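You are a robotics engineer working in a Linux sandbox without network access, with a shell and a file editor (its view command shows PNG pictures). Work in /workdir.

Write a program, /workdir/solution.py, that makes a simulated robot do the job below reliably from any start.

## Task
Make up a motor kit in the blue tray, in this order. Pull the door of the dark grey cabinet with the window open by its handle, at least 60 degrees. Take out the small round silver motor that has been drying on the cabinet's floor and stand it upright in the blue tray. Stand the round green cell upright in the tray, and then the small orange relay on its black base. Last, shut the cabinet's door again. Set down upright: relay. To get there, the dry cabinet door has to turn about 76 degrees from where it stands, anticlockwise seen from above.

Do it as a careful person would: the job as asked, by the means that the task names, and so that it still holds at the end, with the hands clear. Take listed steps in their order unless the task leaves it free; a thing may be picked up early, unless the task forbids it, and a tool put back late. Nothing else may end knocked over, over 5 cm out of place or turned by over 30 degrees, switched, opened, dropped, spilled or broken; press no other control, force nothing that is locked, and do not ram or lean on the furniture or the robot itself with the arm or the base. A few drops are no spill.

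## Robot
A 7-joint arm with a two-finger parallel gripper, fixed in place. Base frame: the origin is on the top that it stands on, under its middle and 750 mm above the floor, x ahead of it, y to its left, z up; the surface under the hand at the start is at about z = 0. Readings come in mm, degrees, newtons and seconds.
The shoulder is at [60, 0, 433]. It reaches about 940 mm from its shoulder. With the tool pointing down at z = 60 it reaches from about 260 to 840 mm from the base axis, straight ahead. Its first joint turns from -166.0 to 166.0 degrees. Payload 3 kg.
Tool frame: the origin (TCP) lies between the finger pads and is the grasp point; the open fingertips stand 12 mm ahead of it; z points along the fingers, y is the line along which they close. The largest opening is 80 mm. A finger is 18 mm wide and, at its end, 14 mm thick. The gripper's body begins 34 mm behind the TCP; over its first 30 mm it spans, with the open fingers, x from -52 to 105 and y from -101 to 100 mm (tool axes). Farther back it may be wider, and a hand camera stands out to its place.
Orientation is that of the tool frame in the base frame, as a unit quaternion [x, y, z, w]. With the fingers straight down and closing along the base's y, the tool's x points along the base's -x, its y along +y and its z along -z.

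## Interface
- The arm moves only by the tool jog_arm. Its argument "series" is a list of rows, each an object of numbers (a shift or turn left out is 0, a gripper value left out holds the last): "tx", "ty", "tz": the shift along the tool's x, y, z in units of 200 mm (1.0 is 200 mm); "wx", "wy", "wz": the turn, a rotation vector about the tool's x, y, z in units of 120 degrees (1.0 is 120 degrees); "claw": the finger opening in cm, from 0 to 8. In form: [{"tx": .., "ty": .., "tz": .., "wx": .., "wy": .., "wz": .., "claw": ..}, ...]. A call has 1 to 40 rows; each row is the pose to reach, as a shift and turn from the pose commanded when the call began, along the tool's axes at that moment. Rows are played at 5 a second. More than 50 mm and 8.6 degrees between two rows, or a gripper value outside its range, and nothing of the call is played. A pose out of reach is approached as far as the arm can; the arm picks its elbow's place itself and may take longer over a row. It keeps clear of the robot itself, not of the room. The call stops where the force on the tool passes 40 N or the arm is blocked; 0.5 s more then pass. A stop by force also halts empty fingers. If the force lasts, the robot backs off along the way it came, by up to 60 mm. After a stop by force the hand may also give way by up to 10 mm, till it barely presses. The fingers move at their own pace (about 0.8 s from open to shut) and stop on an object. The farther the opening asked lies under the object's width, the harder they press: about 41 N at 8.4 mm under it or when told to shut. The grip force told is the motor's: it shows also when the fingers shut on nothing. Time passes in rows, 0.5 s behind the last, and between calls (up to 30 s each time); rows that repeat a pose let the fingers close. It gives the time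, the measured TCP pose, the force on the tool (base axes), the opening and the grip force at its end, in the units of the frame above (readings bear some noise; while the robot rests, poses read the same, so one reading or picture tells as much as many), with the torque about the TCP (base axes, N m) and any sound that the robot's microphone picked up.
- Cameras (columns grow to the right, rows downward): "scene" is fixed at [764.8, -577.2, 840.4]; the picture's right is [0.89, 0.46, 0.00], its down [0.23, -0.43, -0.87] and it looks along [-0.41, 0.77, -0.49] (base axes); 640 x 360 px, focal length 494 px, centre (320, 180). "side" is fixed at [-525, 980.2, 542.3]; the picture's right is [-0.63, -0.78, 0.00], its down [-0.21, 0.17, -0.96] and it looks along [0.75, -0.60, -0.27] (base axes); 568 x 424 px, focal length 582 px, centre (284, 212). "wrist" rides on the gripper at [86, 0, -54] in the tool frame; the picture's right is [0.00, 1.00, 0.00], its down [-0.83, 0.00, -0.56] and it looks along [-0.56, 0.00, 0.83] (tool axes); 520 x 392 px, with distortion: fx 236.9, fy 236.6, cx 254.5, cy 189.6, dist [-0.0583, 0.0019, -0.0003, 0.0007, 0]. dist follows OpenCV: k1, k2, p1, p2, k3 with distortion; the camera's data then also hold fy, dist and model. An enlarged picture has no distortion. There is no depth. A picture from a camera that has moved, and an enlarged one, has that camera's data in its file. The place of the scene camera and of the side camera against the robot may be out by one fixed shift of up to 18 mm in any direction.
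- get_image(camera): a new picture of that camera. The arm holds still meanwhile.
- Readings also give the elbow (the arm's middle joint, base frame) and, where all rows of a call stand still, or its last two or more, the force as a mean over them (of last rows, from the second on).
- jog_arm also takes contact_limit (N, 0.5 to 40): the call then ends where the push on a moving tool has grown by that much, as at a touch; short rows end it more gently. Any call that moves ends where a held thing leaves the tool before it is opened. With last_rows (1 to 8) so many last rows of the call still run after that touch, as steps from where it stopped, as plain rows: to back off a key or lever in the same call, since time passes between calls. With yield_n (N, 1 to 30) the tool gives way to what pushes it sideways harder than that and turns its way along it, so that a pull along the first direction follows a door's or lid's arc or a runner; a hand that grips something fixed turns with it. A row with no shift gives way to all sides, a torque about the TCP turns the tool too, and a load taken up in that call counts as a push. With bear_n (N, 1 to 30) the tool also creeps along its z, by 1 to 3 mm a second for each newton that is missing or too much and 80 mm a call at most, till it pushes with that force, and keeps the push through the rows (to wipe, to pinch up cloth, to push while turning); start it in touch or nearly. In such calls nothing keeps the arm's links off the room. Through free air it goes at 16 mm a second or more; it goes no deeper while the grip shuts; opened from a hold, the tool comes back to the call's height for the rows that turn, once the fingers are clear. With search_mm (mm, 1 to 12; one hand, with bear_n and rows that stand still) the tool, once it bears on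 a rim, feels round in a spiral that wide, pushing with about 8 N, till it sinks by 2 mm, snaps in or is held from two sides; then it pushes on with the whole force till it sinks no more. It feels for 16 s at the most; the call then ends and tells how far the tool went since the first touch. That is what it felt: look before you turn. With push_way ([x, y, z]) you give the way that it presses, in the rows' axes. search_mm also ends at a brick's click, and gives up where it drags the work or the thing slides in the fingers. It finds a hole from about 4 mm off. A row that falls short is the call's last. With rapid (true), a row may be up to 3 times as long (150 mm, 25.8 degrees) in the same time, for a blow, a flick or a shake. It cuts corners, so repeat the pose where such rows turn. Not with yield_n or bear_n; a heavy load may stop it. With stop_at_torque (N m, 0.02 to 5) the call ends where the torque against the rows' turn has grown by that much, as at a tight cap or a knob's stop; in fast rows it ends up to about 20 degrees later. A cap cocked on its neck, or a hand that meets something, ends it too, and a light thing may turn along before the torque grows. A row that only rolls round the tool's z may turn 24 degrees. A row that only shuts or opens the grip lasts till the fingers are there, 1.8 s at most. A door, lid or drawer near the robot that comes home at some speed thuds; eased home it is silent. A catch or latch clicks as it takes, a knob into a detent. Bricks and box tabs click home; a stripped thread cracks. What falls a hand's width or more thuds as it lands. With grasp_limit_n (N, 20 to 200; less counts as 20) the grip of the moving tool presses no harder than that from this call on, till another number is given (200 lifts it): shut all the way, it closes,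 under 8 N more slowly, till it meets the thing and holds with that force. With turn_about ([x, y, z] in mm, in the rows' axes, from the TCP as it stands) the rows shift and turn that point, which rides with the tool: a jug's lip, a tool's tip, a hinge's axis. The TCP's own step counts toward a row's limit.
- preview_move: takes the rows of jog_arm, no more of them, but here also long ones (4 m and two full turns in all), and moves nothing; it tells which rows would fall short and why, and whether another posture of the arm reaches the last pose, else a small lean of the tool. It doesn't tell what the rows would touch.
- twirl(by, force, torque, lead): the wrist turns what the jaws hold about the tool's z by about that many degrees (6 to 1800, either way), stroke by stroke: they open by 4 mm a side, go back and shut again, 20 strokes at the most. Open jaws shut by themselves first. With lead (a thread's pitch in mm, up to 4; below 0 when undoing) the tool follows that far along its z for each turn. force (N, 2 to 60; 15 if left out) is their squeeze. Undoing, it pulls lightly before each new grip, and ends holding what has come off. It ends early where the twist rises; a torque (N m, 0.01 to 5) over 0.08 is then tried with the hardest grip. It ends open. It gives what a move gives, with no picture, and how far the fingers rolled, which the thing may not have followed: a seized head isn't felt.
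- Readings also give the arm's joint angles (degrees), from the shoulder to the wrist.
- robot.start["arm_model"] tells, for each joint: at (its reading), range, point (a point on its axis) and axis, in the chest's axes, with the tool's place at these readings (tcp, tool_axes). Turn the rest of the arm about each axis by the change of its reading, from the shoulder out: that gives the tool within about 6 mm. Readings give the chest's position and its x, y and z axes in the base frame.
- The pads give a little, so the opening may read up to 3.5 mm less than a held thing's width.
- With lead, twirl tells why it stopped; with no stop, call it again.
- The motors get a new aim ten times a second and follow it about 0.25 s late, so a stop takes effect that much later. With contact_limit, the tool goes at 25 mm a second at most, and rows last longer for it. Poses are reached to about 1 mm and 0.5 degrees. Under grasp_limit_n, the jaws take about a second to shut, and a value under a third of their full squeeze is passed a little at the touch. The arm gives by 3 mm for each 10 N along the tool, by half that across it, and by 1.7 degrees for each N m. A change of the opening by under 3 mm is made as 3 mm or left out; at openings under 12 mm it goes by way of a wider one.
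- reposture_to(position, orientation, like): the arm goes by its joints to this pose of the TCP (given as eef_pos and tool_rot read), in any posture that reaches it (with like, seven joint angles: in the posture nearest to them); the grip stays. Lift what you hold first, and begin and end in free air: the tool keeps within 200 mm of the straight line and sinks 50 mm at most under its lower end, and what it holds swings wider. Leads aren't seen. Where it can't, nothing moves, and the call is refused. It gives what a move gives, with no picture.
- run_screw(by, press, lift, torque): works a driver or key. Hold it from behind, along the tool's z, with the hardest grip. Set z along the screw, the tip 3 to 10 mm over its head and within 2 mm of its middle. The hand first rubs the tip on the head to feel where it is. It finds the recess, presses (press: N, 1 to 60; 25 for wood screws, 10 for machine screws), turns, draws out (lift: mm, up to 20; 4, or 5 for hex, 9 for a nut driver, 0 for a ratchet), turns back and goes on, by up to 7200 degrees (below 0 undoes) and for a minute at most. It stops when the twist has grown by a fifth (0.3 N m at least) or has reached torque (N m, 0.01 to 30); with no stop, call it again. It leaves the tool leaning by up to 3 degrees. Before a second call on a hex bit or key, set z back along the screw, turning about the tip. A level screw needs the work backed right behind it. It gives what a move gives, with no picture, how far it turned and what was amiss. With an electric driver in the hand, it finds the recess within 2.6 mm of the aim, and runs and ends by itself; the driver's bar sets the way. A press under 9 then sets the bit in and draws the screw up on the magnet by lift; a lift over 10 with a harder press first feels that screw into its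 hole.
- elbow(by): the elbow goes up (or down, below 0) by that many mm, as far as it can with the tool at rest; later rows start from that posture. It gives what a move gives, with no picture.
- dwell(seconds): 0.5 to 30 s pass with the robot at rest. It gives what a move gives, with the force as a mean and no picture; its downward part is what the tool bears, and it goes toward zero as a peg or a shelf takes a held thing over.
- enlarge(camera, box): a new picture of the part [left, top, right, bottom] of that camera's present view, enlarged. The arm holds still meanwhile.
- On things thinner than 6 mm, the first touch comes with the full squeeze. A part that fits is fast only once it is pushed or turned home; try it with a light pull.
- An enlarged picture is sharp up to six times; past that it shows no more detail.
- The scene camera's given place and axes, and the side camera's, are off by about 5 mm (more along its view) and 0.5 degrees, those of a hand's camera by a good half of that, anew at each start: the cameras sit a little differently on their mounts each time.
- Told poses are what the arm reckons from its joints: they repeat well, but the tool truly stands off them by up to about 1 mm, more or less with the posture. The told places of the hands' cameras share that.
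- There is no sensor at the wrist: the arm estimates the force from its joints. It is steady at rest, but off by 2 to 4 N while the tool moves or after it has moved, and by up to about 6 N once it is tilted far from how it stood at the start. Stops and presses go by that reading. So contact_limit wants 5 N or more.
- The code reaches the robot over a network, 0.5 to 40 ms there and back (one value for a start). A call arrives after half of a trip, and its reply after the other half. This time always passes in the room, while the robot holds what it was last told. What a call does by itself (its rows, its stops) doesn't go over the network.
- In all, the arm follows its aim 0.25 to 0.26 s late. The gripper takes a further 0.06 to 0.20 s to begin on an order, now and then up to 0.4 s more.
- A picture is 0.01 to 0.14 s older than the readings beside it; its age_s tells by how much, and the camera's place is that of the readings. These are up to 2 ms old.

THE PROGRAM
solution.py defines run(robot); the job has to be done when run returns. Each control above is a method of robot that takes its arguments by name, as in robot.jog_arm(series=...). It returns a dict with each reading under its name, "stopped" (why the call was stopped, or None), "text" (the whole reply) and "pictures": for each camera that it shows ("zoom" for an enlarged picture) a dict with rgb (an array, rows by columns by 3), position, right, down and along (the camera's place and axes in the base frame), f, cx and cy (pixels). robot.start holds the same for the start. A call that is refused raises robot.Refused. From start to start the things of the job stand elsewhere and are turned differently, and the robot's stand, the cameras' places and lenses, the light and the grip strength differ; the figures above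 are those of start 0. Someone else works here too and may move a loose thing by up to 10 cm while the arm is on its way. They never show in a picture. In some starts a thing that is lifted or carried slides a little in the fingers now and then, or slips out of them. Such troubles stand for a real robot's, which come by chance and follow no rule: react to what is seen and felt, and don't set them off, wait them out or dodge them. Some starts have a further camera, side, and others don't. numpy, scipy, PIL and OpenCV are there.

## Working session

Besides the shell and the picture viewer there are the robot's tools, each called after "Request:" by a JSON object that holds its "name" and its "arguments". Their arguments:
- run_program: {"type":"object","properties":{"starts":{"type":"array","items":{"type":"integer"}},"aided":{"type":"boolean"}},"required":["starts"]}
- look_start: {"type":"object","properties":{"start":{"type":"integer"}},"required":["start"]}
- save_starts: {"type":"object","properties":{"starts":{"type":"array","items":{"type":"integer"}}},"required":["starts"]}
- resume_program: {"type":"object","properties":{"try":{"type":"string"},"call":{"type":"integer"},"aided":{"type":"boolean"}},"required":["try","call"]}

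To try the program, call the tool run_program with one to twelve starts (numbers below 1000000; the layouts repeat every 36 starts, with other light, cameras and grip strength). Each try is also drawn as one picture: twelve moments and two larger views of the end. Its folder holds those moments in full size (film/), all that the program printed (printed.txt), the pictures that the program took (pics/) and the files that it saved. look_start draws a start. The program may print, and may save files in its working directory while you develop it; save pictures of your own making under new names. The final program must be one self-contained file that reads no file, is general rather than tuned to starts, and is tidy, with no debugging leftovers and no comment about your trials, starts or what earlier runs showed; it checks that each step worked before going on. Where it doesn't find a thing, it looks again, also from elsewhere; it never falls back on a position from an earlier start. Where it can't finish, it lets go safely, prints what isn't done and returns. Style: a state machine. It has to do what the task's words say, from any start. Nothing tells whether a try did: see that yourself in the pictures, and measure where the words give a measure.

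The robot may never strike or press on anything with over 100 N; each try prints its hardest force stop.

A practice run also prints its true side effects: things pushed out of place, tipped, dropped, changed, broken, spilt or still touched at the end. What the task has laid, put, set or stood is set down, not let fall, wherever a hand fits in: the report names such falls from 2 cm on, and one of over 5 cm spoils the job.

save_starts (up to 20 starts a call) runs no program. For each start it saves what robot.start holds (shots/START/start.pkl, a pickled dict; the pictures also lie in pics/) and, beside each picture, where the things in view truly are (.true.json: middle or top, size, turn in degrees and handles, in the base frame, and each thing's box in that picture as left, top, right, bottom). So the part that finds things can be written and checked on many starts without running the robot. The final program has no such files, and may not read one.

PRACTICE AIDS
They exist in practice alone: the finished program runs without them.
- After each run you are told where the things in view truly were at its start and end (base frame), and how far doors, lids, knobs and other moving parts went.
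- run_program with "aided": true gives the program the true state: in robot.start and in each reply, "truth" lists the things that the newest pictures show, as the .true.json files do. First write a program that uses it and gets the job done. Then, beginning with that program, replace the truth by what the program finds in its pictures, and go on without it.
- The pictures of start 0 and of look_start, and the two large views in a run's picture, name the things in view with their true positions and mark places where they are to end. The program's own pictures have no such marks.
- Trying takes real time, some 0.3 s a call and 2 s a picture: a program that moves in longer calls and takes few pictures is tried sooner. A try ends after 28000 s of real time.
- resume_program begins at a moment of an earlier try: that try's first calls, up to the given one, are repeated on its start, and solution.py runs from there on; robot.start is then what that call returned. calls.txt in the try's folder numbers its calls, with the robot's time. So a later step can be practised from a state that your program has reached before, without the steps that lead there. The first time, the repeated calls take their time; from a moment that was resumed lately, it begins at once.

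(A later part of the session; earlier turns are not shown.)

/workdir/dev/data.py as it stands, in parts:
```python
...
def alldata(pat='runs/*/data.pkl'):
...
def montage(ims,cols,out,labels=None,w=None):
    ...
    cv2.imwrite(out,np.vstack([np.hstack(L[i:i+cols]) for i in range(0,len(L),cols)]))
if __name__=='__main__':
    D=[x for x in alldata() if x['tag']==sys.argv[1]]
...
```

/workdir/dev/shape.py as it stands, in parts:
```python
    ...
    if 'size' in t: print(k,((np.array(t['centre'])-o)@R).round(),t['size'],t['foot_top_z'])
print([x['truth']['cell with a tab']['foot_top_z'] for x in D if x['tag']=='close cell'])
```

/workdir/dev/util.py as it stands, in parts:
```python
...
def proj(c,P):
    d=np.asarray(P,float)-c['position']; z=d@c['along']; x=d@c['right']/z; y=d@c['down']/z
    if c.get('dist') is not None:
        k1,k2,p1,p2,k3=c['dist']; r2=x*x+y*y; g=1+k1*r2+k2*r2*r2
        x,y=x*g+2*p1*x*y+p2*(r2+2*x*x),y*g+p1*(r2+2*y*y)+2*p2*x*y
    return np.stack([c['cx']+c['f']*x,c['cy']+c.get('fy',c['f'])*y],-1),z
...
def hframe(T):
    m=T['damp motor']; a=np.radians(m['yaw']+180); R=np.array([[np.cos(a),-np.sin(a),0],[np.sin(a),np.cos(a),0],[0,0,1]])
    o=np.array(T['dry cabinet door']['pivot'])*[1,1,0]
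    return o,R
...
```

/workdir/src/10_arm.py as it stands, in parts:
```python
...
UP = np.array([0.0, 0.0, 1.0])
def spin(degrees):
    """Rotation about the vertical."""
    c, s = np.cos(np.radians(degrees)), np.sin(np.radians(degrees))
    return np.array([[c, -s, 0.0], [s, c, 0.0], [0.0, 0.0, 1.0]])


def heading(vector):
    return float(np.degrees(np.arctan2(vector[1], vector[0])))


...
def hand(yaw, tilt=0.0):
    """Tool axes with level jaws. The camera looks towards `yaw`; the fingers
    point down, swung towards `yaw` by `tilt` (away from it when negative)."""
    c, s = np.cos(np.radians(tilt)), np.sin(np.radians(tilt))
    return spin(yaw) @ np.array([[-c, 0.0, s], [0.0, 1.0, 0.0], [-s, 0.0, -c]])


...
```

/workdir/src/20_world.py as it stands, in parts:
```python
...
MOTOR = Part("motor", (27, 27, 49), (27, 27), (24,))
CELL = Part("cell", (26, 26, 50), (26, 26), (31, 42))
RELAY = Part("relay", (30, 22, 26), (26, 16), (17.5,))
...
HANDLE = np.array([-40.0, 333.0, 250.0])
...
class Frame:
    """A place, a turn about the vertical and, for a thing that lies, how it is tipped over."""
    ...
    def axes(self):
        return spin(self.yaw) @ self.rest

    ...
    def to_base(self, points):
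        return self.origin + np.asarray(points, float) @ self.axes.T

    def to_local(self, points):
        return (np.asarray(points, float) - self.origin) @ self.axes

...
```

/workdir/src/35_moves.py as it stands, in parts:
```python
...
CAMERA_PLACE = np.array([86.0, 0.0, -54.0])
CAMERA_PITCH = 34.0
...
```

View /workdir/dev/a.png

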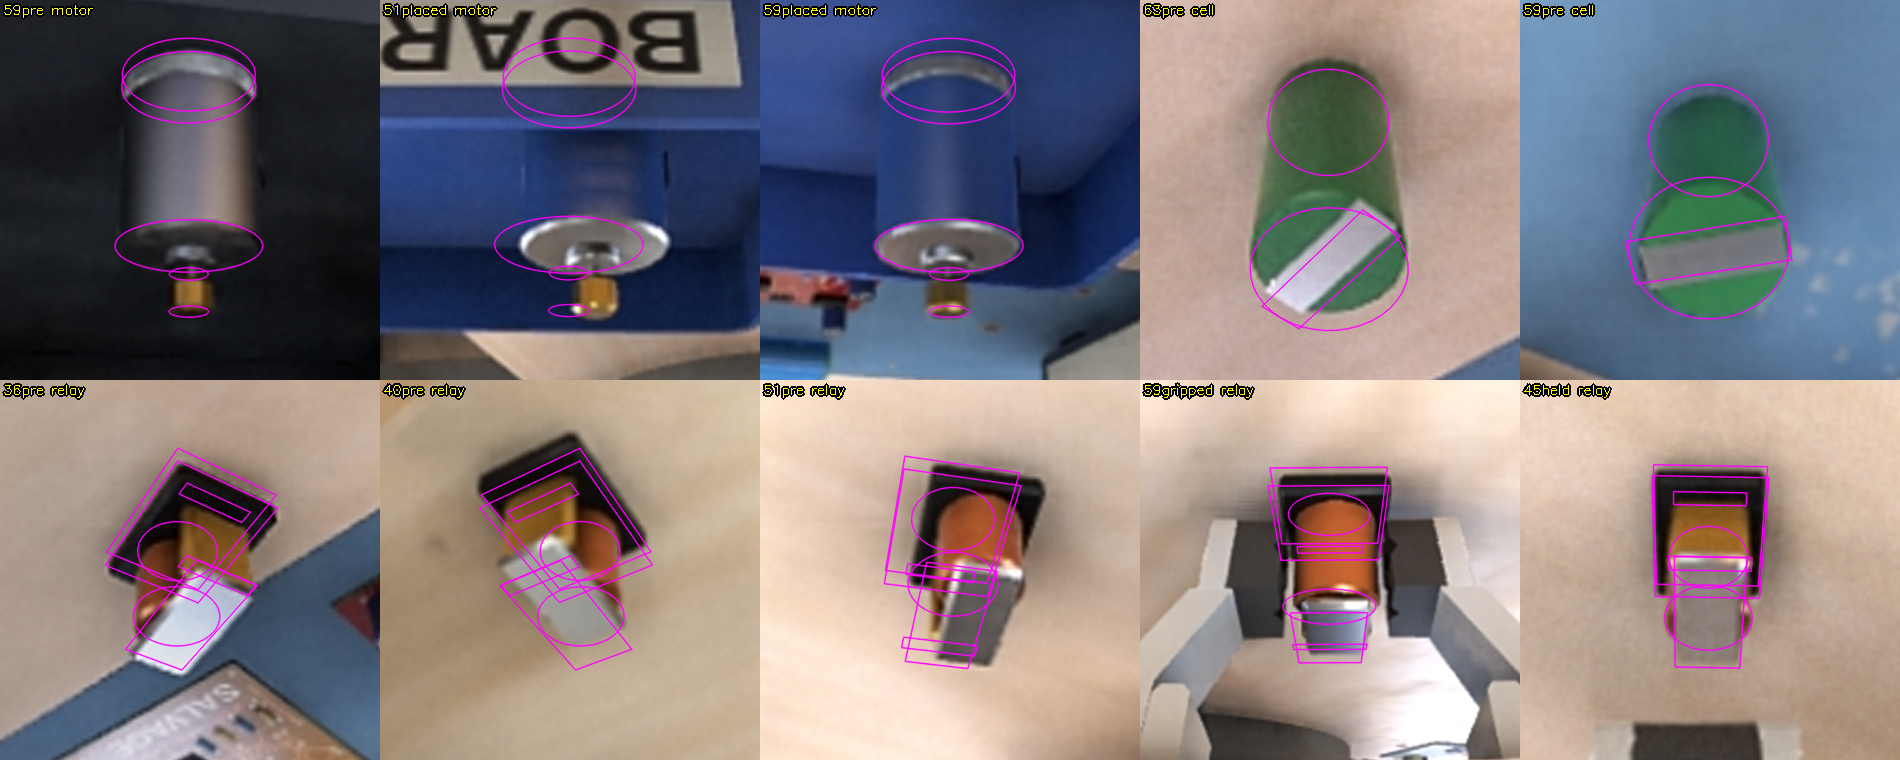

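```bash
cd /workdir/dev && cat > fing.py <<'EOF'
from data import *
from scipy.spatial.transform import Rotation
D=alldata(); ims=[];lab=[]
for run,tag in [('51','survey motor'),('59','survey motor'),('40','survey motor'),('51','handle motor'),('59','handle motor'),('40','pre relay')]:
    x=[x for x in D if x['tag']==tag and x['run'].endswith(run)][0]; S=3
    im=cv2.resize(x['pic']['rgb'][230:392,90:420,::-1],None,fx=S,fy=S,interpolation=cv2.INTER_CUBIC)
    R=Rotation.from_quat(x['last']['tool_rot']).as_matrix(); o=np.array(x['last']['eef_pos']); w=x['last']['opening']/2
    for s in (-1,1):
        L=np.array([[9,w,12],[-9,w,12],[-9,w+14,12],[9,w+14,12],[9,w,12],[9,w,-12],[-9,w,-12],[-9,w,12]])*[1,s,1]
        p,_=proj(x['pic'],L@R.T+o); p=(p-[90,230])*S-0.5
        cv2.polylines(im,[(p*16).astype(np.int32)],False,(255,0,255),1,cv2.LINE_AA,4)
    ims.append(im); lab.append(run+tag+str(2*w)); print((x['pic']['position']-o)@R,x['pic']['f'],x['pic']['cx'],x['pic']['cy'])
montage(ims,2,'a.png',lab,w=900)
EOF
python fing.py
```

```text
[ 86.4  -0.6 -53.9] 236.9 254.5 189.6
[ 87.   -0.3 -53.7] 236.9 254.5 189.6
[ 86.4   0.5 -54.2] 236.9 254.5 189.6
[ 86.6   0.4 -55.1] 236.9 254.5 189.6
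[ 86.4  -0.6 -54.3] 236.9 254.5 189.6
[ 86.6  -0.1 -54.7] 236.9 254.5 189.6
```

View /workdir/dev/a.png

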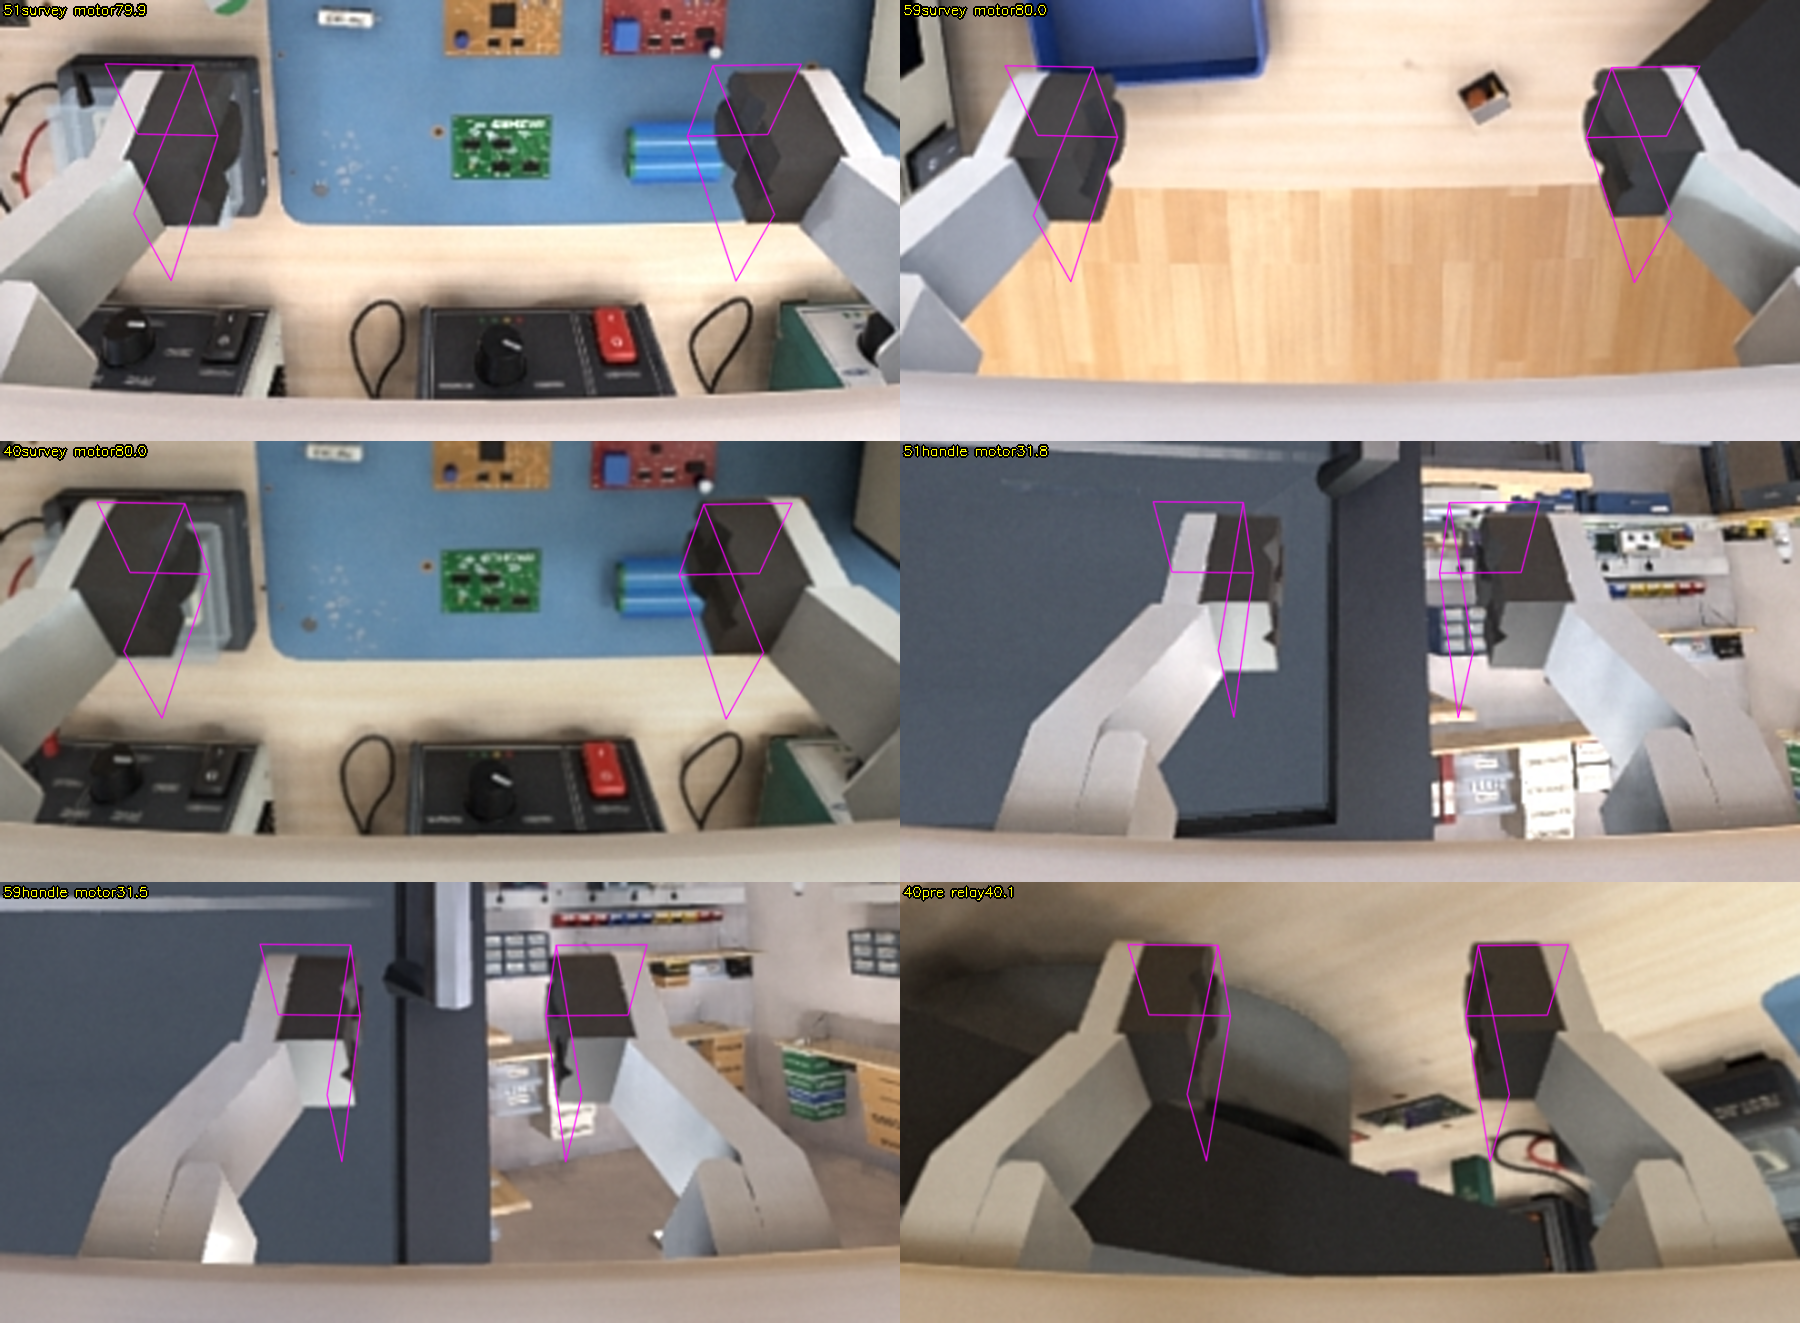

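```bash
cd /workdir && cat > src/50_vision.py <<'EOF'
# --------------------------------------------------------------------------
# Seeing: shapes are drawn as the camera would see them and matched by edges and colour
# --------------------------------------------------------------------------

@dataclass(frozen=True)
class Solid:
    """A box, or the upright cylinder within it. Solids with no colour count by their edges alone."""
    low: tuple
    high: tuple
    colour: str = None
    is_round: bool = False


def cylinder(radius, foot, top, colour=None, x=0.0):
    return Solid((x - radius, -radius, foot), (x + radius, radius, top), colour, True)


MOTOR_SHAPE = [cylinder(13.5, 0, 3.5), cylinder(13.3, 3.5, 37), cylinder(4.5, 37, 40), cylinder(3.5, 42.5, 49, "orange")]
CELL_SHAPE = [cylinder(13, 0, 49.8, "green"), cylinder(4, 49.8, 50)]
RELAY_SHAPE = [Solid((-15, -11, 0), (15, 11, 4), "black"), cylinder(8, 4, 22, "orange", x=-4.5),
               Solid((8.5, -7, 4), (11.5, 7, 24), "orange"), Solid((-13, -6, 24), (13, 6, 26))]
TRAY_SHAPE = [Solid(low, high, "blue") for low, high in (
    ((-75, -60, 0), (75, 60, 3)), ((-75, -60, 0), (-72, 60, 30)), ((72, -60, 0), (75, 60, 30)),
    ((-75, -60, 0), (75, -57, 30)), ((-75, 57, 0), (75, 60, 30)))]
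PANEL_SHAPE = [Solid((9, 12, 12), (10, 352, 96), "pale"), Solid((8, 185, 37), (9, 261, 66), "black"),
               Solid((-8, 0, 100), (10, 360, 125), "black")]
DOOR_SHAPE = [Solid((-8, 0, 100), (10, 360, 400), "dark"), Solid((-8.5, 28, 125), (10.5, 336, 378), "dark")]
CABINET_SHAPE = [Solid((10, -2, 0), (290, 358, 400), "dark"), Solid((9, 12, 12), (10, 352, 96), "pale"),
                 Solid((8, 185, 37), (9, 261, 66), "dark"), *DOOR_SHAPE]
SHAPES = {MOTOR: MOTOR_SHAPE, CELL: CELL_SHAPE, RELAY: RELAY_SHAPE}


def ramp(values, start, end):
    return np.clip((values - start) / (end - start), 0, 1)


def colour_map(rgb, colour):
    """How well each pixel fits the colour, from 0 to 1."""
    red, green, blue = np.log(rgb + 6).transpose(2, 0, 1)
    light = rgb.max(axis=2)
    if colour == "green":
        return ramp(np.minimum(green - red, green - blue + 0.05), 0.05, 0.25)
    if colour == "blue":
        return ramp(blue - green, 0.25, 0.42) * ramp(blue - red, 0.3, 0.5)
    if colour == "orange":
        return ramp(red - blue, 0.55, 0.95) * ramp(red - green, 0.0, 0.15)
    if colour == "pale":
        return ramp(rgb.min(axis=2), 45, 85)
    if colour == "dark":
        return ramp(rgb[..., 0], 135, 75) * ramp(np.abs(blue - red), 0.6, 0.4)
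    return ramp(light, 85, 45)


def edge_map(image, noise):
    """Edges of any contrast, as their strength times the cosine and sine of twice their direction."""
    image = cv2.GaussianBlur(image, (0, 0), 0.9).reshape(*image.shape[:2], -1)
    gx, gy = (cv2.Sobel(image, cv2.CV_32F, *order, scale=1 / 8).reshape(image.shape) for order in ((1, 0), (0, 1)))
    xx, yy, xy = ((a * b).mean(axis=2) for a, b in ((gx, gx), (gy, gy), (gx, gy)))
    scale = 0.5 * (xx + yy) + 1.2 * cv2.GaussianBlur(xx + yy, (0, 0), 2.0) + noise ** 2
    return np.dstack([(xx - yy) / scale, 2 * xy / scale])


def cast(shape, frame, eye, rays):
    """Where rays first meet a shape, in ray lengths, and which face: three times the solid's number plus its axis."""
    start = frame.to_local(eye).astype(np.float32)
    rays = np.einsum("ijk,kl->lij", rays, frame.axes.astype(np.float32))
    depth, face = np.full(rays.shape[1:], np.inf, np.float32), np.full(rays.shape[1:], -1)
    with np.errstate(divide="ignore", invalid="ignore"):
        for n, solid in enumerate(shape):
            low, high = np.float32(solid.low) - start, np.float32(solid.high) - start
            a, b = low[:, None, None] / rays, high[:, None, None] / rays
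            enter, leave = np.minimum(a, b), np.maximum(a, b)
            if solid.is_round:
                (x, y, _), radius = (low + high) / 2, (high[0] - low[0]) / 2
                flat, towards = rays[0] ** 2 + rays[1] ** 2, rays[0] * x + rays[1] * y
                root = np.sqrt(towards ** 2 - flat * (x * x + y * y - radius ** 2))
                enter[:2], leave[:2] = (towards - root) / flat, (towards + root) / flat
            first = enter.max(axis=0)
            hit = (first > 0) & (first < np.minimum(leave.min(axis=0), depth))
            depth[hit], face[hit] = first[hit], 3 * n + enter[:, hit].argmax(axis=0)
    return depth, face


class Picture:
    """A camera's picture. `rows` limits the part that is used, `correction` shifts the camera along its own axes."""

    def __init__(self, data, rows=None, correction=np.zeros(3)):
        self.rgb = np.asarray(data["rgb"], np.float32)[:rows]
        self.axes = np.array([data["right"], data["down"], data["along"]], float).T
        self.eye = np.array(data["position"], float) + self.axes @ correction
        self.focal = np.array([data["f"], data.get("fy") or data["f"]])
        self.centre = np.array([data["cx"], data["cy"]]) - 0.5
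        self.distortion = (0, 0) if data.get("dist") is None else data["dist"][:2]

    def pixels(self, points):
        """Where points show, and whether they are within the picture."""
        local = (points - self.eye) @ self.axes
        flat = np.clip(local[..., :2] / np.maximum(local[..., 2:], 1e-3), -1.5, 1.5)
        square = (flat ** 2).sum(axis=-1, keepdims=True)
        pixels = self.centre + self.focal * flat * (1 + self.distortion[0] * square + self.distortion[1] * square ** 2)
        inside = (pixels >= 0) & (pixels <= np.array(self.rgb.shape[1::-1]) - 1)
        return pixels.astype(np.float32), inside.all(axis=-1) & (local[..., 2] > 0)


class Patch:
    """The part of a picture round a point, redrawn as if looked at squarely, at `scale` mm to a pixel."""

    def __init__(self, picture, centre, radius, scale, colours, hiders):
        self.eye, self.scale, self.colours = picture.eye, scale, colours
        self.distance = np.linalg.norm(centre - self.eye)
        along = (centre - self.eye) / self.distance
        right = np.cross(picture.axes[:, 1], along)
        right /= np.linalg.norm(right)
        self.axes = np.column_stack([right, np.cross(along, right), along])
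        self.half = int(radius / scale)
        x, y = np.meshgrid(*[np.arange(-self.half, self.half + 1) * scale] * 2)
        self.rays = (np.dstack([x, y, np.full_like(x, self.distance)]) @ self.axes.T).astype(np.float32)
        pixels, self.shown = picture.pixels(self.eye + self.rays)
        shrink = scale * picture.focal[0] / self.distance
        rgb = cv2.GaussianBlur(picture.rgb, (0, 0), 0.4 * shrink) if shrink > 1.3 else picture.rgb
        self.rgb = np.clip(cv2.remap(rgb, pixels, None, cv2.INTER_CUBIC, borderMode=cv2.BORDER_REPLICATE), 0, 255)
        for frame, shape in hiders:
            self.shown &= cast(shape, frame, self.eye, self.rays)[0] > 1 - 15 / self.distance
        tints = [colour_map(self.rgb, colour) - 0.5 for colour in colours]
        self.features = (np.dstack([edge_map(np.log(self.rgb + 15), NOISE), *tints]) * self.shown[..., None]).astype(np.float32)

    def template(self, shape, frame, half):
        """Weights for the features that sum to about 1 where the shape is, and to 0 elsewhere."""
        inner = slice(self.half - half, self.half + half + 1)
        face = cast(shape, frame, self.eye, self.rays[inner, inner])[1]
        edges = edge_map(np.float32(face), 0.01)
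        around = cv2.dilate(np.uint8(face >= 0), cv2.getStructuringElement(cv2.MORPH_ELLIPSE, (11, 11))) > 0
        tints = []
        for colour in self.colours:
            own = np.array([solid.colour == colour for solid in shape] + [False])[face // 3]
            rest = around & ~own & (cv2.dilate(np.uint8(own), np.ones((13, 13))) > 0)
            tints.append((own - rest * own.sum() / (rest.sum() + 1)) / (np.sqrt(own.sum()) + 1))
        size = sum(tint.clip(0).sum() for tint in tints) + 1e-6
        return np.dstack([EDGE_SHARE * edges / ((edges ** 2).sum() + 1e-6), *((1 - EDGE_SHARE) * tint / size for tint in tints)]).astype(np.float32)

    def scores(self, shape, frame, half, points):
        """How well the shape fits when it is moved from the patch's centre to each of the points."""
        response = cv2.matchTemplate(self.features, self.template(shape, frame, half), cv2.TM_CCORR)
        local = (points - self.eye) @ self.axes
        pixels = local[:, :2] / local[:, 2:] * self.distance / self.scale + self.half - half
        return cv2.remap(response, np.float32(pixels[None]), None, cv2.INTER_CUBIC, borderMode=cv2.BORDER_REPLICATE)[0]


NOISE, EDGE_SHARE = 0.012, 0.6


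@dataclass
class Sighting:
    score: float
    frame: Frame


def middle_of(shape):
    low, high = np.min([s.low for s in shape], axis=0), np.max([s.high for s in shape], axis=0)
    return (low + high) / 2, np.linalg.norm(high - low) / 2


def match(pictures, shape, frames, reach, scale, hiders=(), plane=np.eye(3)[:2]):
    """The best place for each of the frames within `reach` along the plane."""
    middle, radius = middle_of(shape)
    centre = np.mean([frame.to_base(middle) for frame in frames], axis=0)
    shifts = np.array(list(product(np.arange(-reach, reach + 1e-6, scale / 2 if reach < 12 * scale else scale), repeat=2))) @ plane
    colours = sorted({solid.colour for solid in shape} - {None})
    scores = np.zeros((len(frames), len(shifts)))
    for picture in pictures:
        distance = np.linalg.norm(centre - picture.eye)
        half = int(radius * distance / np.sqrt(max(distance ** 2 - radius ** 2, radius ** 2)) / scale) + 4
        patch = Patch(picture, centre, (half + 3) * scale + 1.4 * reach, scale, colours, hiders)
        if patch.shown.any():
            scores += [patch.scores(shape, frame, half, centre + shifts) for frame in frames]
    return [Sighting(row.max() / len(pictures), replace(frame, origin=frame.origin + shifts[row.argmax()]))
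            for frame, row in zip(frames, scores)]


def best(sightings):
    return max(sightings, key=lambda sighting: sighting.score)
EOF
cat > dev/v.py <<'EOF'
import sys,time; sys.path.insert(0,'/workdir/dev')
from data import *
exec(''.join(open(f'/workdir/src/{n}.py').read() for n in '00_head 10_arm 20_world 30_plan 35_moves 50_vision'.split()))
cv2.setNumThreads(1)
NAMES={'motor':'damp motor','cell':'cell with a tab','relay':'open relay'}
def tframe(t): return Frame(np.array([*t['centre'][:2],t['foot_top_z'][0]],float),t['yaw'])
def overlay(pic,shape,frame,radius=None,px=200):
    m,r=middle_of(shape); radius=radius or r*1.4; P=Patch(pic,frame.to_base(m),radius,2*radius/px,[],[])
    f=cast(shape,frame,P.eye,P.rays)[1]; e=(f!=np.roll(f,1,0))|(f!=np.roll(f,1,1)); im=P.rgb[:,:,::-1].astype(np.uint8).copy(); im[e]=(255,0,255); return im
EOF
cat > dev/t_fing.py <<'EOF'
from v import *
D=alldata('runs/008*/data.pkl')
def fingers(w,pad=(1,10.5),z=(-6.5,11),x=8.8,back=14):
    S=[]
    for s in (-1,1):
        a,b,c=s*(w/2+pad[0]),s*(w/2+pad[1]),s*(w/2+back)
        S+=[Solid((-x,min(a,b),z[0]),(x,max(a,b),z[1]),'dark'),Solid((-x,min(b,c),z[0]),(x,max(b,c),z[1]))]
    return S
CA=hand(0,0).T@hand(0,CAMERA_PITCH)
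def calib(x):
    p=Picture(x['pic']); c,s=np.cos(np.radians(34)),np.sin(np.radians(34))
    R=p.axes@np.array([[0,1,0],[-c,0,-s],[-s,0,c]]); tool=Frame(p.eye-R@CAMERA_PLACE,0,R)
    along=(tool.origin-p.eye)/np.linalg.norm(tool.origin-p.eye); plane=np.array([p.axes[:,0],np.cross(along,p.axes[:,0])])
    S=fingers(x['last']['opening'])
    b=best(match([p],S,[replace(tool,origin=tool.origin+d*along) for d in np.arange(-8,8.1,1)],9,0.5,plane=plane))
    return b,(tool.origin-b.frame.origin)@p.axes,overlay(p,S,b.frame,px=450)[130:320]
if __name__=='__main__':
  ims=[]
  for run in sorted({x['run'] for x in D}):
    out=[]
    for tag in ('cabinet motor','survey motor','handle motor','close cell'):
        X=[x for x in D if x['run']==run and x['tag']==tag]
        if X:
            b,c,im=calib(X[0]); out.append('%.2f %s'%(b.score,c)); ims.append(im)
    print(run[-2:],*out)
  montage(ims[:16],4,'/workdir/dev/a.png')
EOF
cd dev && time python t_fing.py
```

```text
36 0.38 [ 0.  -1.2 -2.7] 0.56 [ 0.  -1.2 -2.7] 0.40 [ 0.  -2.5 -4.4] 0.56 [-0.  -2.5 -4.4]
38 0.33 [-1.5  2.3 -2.1] 0.54 [-1.5  1.9 -1.9] 0.37 [-1.5  0.7 -4.7] 0.54 [-1.5  1.5 -2.8]
40 0.32 [ 1.   2.8 -2.3] 0.50 [ 1.   2.8 -2.3] 0.36 [ 1.   2.4 -4.4] 0.55 [ 1.   2.  -4.2]
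45 0.37 [ 0.5 -0.2 -4.3] 0.56 [ 0.5 -0.7 -4.1] 0.40 [ 1.  -2.3 -7.7] 0.57 [ 0.5 -1.5 -5.9]
51 0.32 [-5.   0.7 -4.7] 0.46 [-5.   0.2 -4.5] 0.35 [-5.  -1.4 -8.1] 0.47 [-5.  -1.4 -8.1]
52 0.31 [-2.5  3.6 -9.2] 0.50 [-2.5  3.1 -9. ] 0.33 [ -2.    3.2 -10.1] 0.49 [ -2.5   3.2 -10.1]
54 0.33 [-2.   1.8 -0.8] 0.51 [-2.   1.4 -0.6] 0.39 [-2.   1.  -2.6] 0.37 [-2.   0.9 -0.4]
59 0.35 [-1.  -0.5 -8.5] 0.57 [-1.  -1.  -8.3] 0.33 [-0.5 -0.5 -8.5] 0.47 [-1.  -1.  -8.3]
60 0.32 [-0.  -0.5  0.2] 0.50 [-0.  -0.5  0.2] 0.35 [ 0.  -1.2 -2.7] 0.40 [-0.  -1.3 -1.6]
63 0.49 [ 0.5  1.9 -3. ] 0.51 [ 0.5  1.9 -3. ] 0.47 [ 0.5  0.3 -5.6] 0.52 [ 0.5  1.1 -4.9]
64 0.44 [ 1.5 -0.2  3.4] 0.57 [ 1.5 -0.2  3.4] 0.44 [ 1.5 -1.4  0.6]
67 0.36 [ 1.  -1.1  3.8] 0.52 [ 1.  -0.6  3.6] 0.37 [ 1.  -2.3  1. ] 0.52 [ 1.  -1.1  3.8]
real	0m24.477s
user	0m24.022s
sys	0m0.520s
```

View /workdir/dev/a.png

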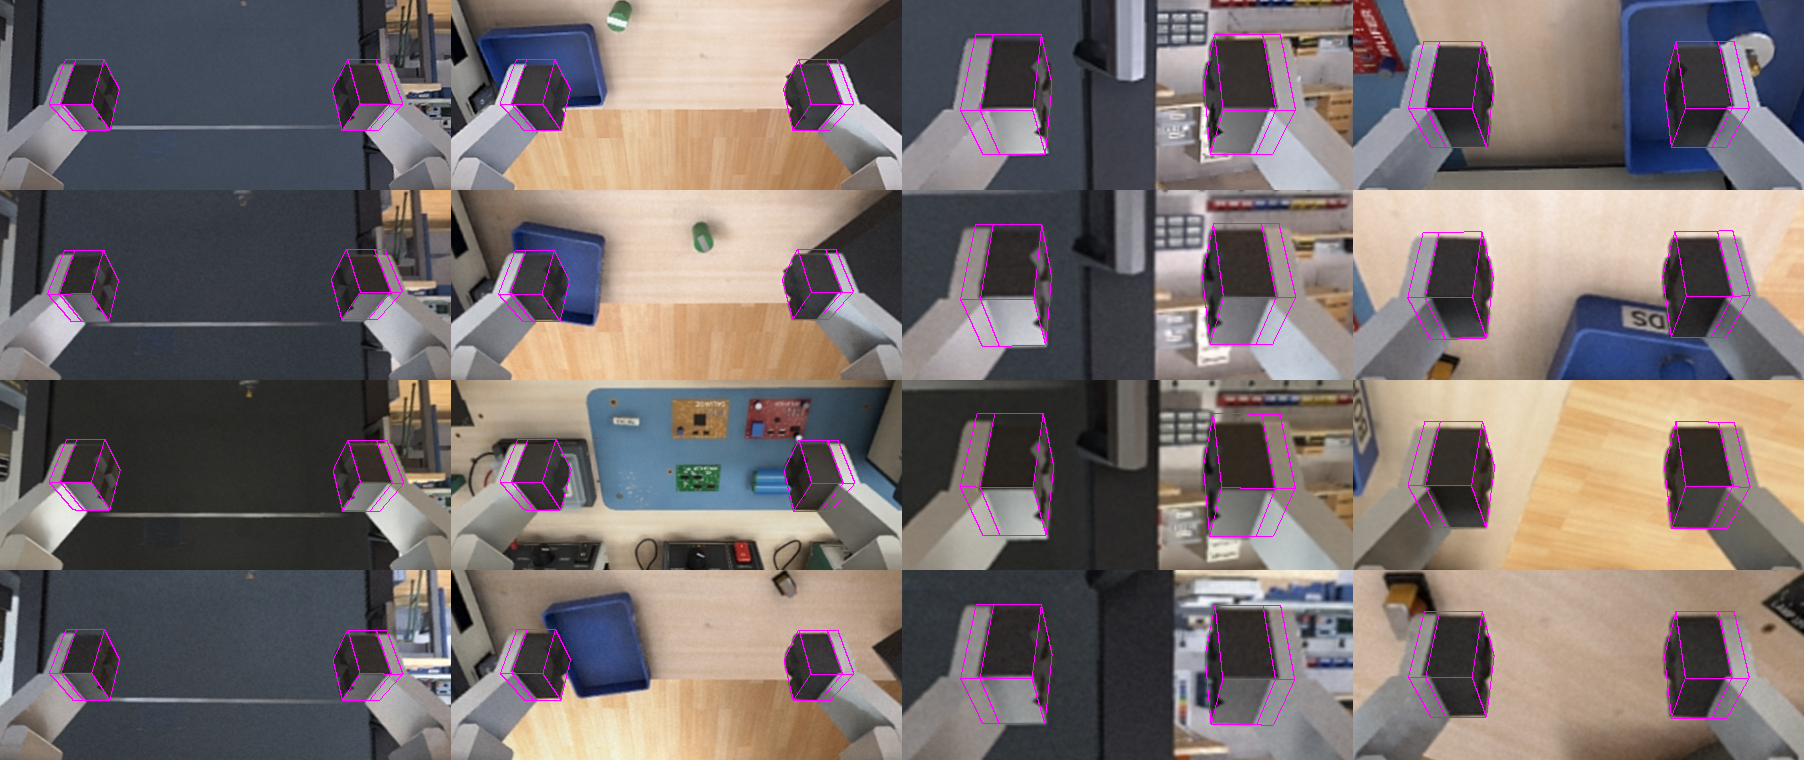

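```bash
cd /workdir && cat >> src/50_vision.py <<'EOF'


def refine(pictures, shape, frame, steps, hiders=()):
    """Homes in on a shape; each step gives the reach, the scale and the turns to try."""
    sighting = Sighting(0.0, frame)
    for reach, scale, turns in steps:
        sighting = best(match(pictures, shape, [turned_about(shape, sighting.frame, turn) for turn in turns], reach, scale, hiders))
    return sighting


def turned_about(shape, frame, degrees):
    """The frame turned about the vertical through the shape's middle."""
    middle, turned = middle_of(shape)[0], frame.turned(degrees)
    return replace(turned, origin=turned.origin + frame.to_base(middle) - turned.to_base(middle))


def camera_correction(picture, opening):
    """How far the wrist camera sits from its told place, along its axes, as the fingers in the picture show."""
    shape = [Solid((-8.8, min(side * y), -6.5), (8.8, max(side * y), 11), colour) for side in (-1, 1)
             for y, colour in ((opening / 2 + np.array([0.3, 9.7]), "dark"), (opening / 2 + np.array([9.7, 13.5]), None))]
    axes = picture.axes @ spin(-90) @ hand(0, CAMERA_PITCH).T @ hand(0, 0)
    tcp = picture.eye - axes @ CAMERA_PLACE
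    along = (tcp - picture.eye) / np.linalg.norm(CAMERA_PLACE)
    frames = [Frame(tcp + depth * along, 0, axes) for depth in np.arange(-12, 12.1, 0.75)]
    seen = best(match([picture], shape, frames, 9, 0.5, plane=np.array([axes[:, 1], np.cross(along, axes[:, 1])])))
    return (tcp - seen.frame.origin) @ picture.axes if seen.score > 0.25 else np.zeros(3)
EOF
cd dev && cat > t_fit.py <<'EOF'
from v import *
D=alldata('runs/008*/data.pkl')
runs=sorted({x['run'] for x in D})
x=D[0]; from scipy.spatial.transform import Rotation
p=Picture(x['pic']); print(np.round(p.axes @ spin(-90) @ hand(0, CAMERA_PITCH).T @ hand(0, 0)-Rotation.from_quat(x['last']['tool_rot']).as_matrix(),2))
EOF
python t_fit.py
```

```text
[[ 0.  0.  0.]
 [ 0.  0.  0.]
 [-0. -0.  0.]]
```

```bash
cd /workdir/dev && cat > t_fit.py <<'EOF'
from v import *
D=alldata('runs/008*/data.pkl')
runs=sorted({x['run'] for x in D})
def cab(x):
    o,R=hframe([y for y in D if y['run']==x['run'] and 'damp motor' in y['truth'] and 'dry cabinet door' in y['truth']][0]['truth']); return Frame(o,heading(R[:,0]))
ims=[]
for run in runs:
    X=[x for x in D if x['run']==run]; s=[x for x in X if x['tag']=='survey motor'][0]
    c=camera_correction(Picture(s['pic']),s['last']['opening']); out=[run[-2:],str(c)]
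    x=X[0]; T=cab(x)
    for cor in (0*c,c):
        p=Picture(x['pic'],250,cor); g=Frame(T.origin+[15,-12,0],T.yaw+4)
        b=refine([p],PANEL_SHAPE,g,((40,4,range(-9,10,3)),(8,2,(-2,-1,0,1,2)),(3,1.2,(-.6,-.3,0,.3,.6))))
        out.append('| %.2f %s %.1f'%(b.score,T.to_local(b.frame.to_base(HANDLE))-HANDLE,b.frame.yaw-T.yaw))
    ims.append(overlay(p,PANEL_SHAPE,b.frame,200,450)[130:320])
    for tag,part in (('pre motor',MOTOR),('pre cell',CELL),('pre relay',RELAY)):
        for x in [x for x in X if x['tag']==tag][:1]:
            T=tframe(x['truth'][NAMES[part.name]]); p=Picture(x['pic'],250,c)
            b=refine([p],SHAPES[part],Frame(T.origin+[3,2,0],T.yaw),((10,1,(0,) if part.is_round else (-8,0,8)),(3,0.6,(0,) if part.is_round else (-4,-2,0,2,4))))
            e=b.frame.origin-T.origin; r=p.axes[:,0]; f=np.cross(UP,r)
            out.append('| %s %.2f r%.1f f%.1f %.0f'%(part.name,b.score,e@r,e@f,b.frame.yaw-T.yaw))
    print(*out)
montage(ims,4,'a.png')
EOF
time python t_fit.py
```

```text
36 [ 0.  -0.6 -1.4] | 0.52 [ 5.8 -6.9  0. ] -0.3 | 0.52 [ 4.4 -6.9  0. ] -0.3 | motor 0.59 r-1.2 f-2.1 0 | cell 0.70 r-2.2 f-1.2 0 | relay 0.75 r0.1 f-2.2 0
38 [-1.5  2.6 -0.3] | 0.56 [-0.3 -1.4  0. ] -0.3 | 0.54 [ 3.7 -3.4  0. ] -0.3 | motor 0.64 r-0.5 f-3.8 0 | cell 0.71 r1.5 f-0.5 0
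40 [ 1.   3.2 -1.4] | 0.57 [-3.8 -6.3  0. ] 0.7 | 0.52 [ 1.6 -4.7  0. ] 0.4 | motor 0.65 r0.0 f-3.4 0 | cell 0.58 r0.4 f-0.9 0 | relay 0.75 r0.2 f0.5 0
45 [ 0.5  0.5 -2.7] | 0.51 [ 1.5 -3.3  0. ] -0.3 | 0.51 [-0.2 -3.8  0. ] 0.3 | motor 0.55 r-1.4 f-1.1 0 | cell 0.64 r-0.7 f-1.0 0 | relay 0.70 r-0.2 f-0.2 2
51 [-5.5  1.1 -3.8] | 0.52 [2.9 0.6 0. ] 0.0 | 0.48 [ 1.1 -4.8  0. ] 0.6 | motor 0.56 r0.6 f-2.8 0 | cell 0.74 r-0.9 f-2.1 0 | relay 0.76 r-0.4 f-2.5 0
52 [-2.5  3.4 -7.2] | 0.52 [ 1.2 -1.1  0. ] -0.6 | 0.47 [-0.  -3.5  0. ] 0.4 | motor 0.57 r-0.4 f-0.0 0 | cell 0.62 r0.3 f0.9 0
54 [-2.   2.7  1.2] | 0.54 [ 0.1 -2.7  0. ] -0.3 | 0.52 [ 3.3 -4.5  0. ] 0.3 | motor 0.60 r-0.5 f-4.1 0 | cell 0.73 r-0.7 f-2.4 0 | relay 0.74 r-1.0 f-1.4 0
59 [-1.  -0.1 -6.5] | 0.51 [ 4.4 -6.6  0. ] 0.6 | 0.48 [ 1.8 -6.9  0. ] 0.6 | motor 0.62 r-0.9 f-3.8 0 | cell 0.65 r-0.3 f-1.4 0 | relay 0.72 r0.5 f-2.3 0
60 [-0.   0.1  1.6] | 0.52 [ 2.  -3.8  0. ] 0.6 | 0.53 [ 2.8 -4.2  0. ] 0.3 | motor 0.64 r-0.2 f-0.3 0 | cell 0.57 r0.5 f0.4 0 | relay 0.68 r-0.1 f-2.8 0
63 [ 0.5  2.4 -1.9] | 0.46 [-2.2 -5.6  0. ] 0.3 | 0.46 [-1.  -5.2  0. ] 0.3 | motor 0.55 r0.6 f-3.3 0 | cell 0.68 r0.3 f-0.1 0 | relay 0.71 r0.6 f-1.3 0
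64 [1.5 0.4 4.7] | 0.49 [ 0.4 -6.7  0. ] -0.3 | 0.52 [ 2.5 -5.1  0. ] -0.3 | motor 0.56 r-0.4 f-1.6 0
67 [ 1.  -0.   4.9] | 0.53 [-4. -6.  0.] 0.3 | 0.55 [ 0.8 -4.8  0. ] -0.3 | motor 0.66 r-2.1 f-1.9 0 | cell 0.46 r-0.0 f0.6 0
real	0m28.055s
user	0m27.565s
sys	0m0.620s
```

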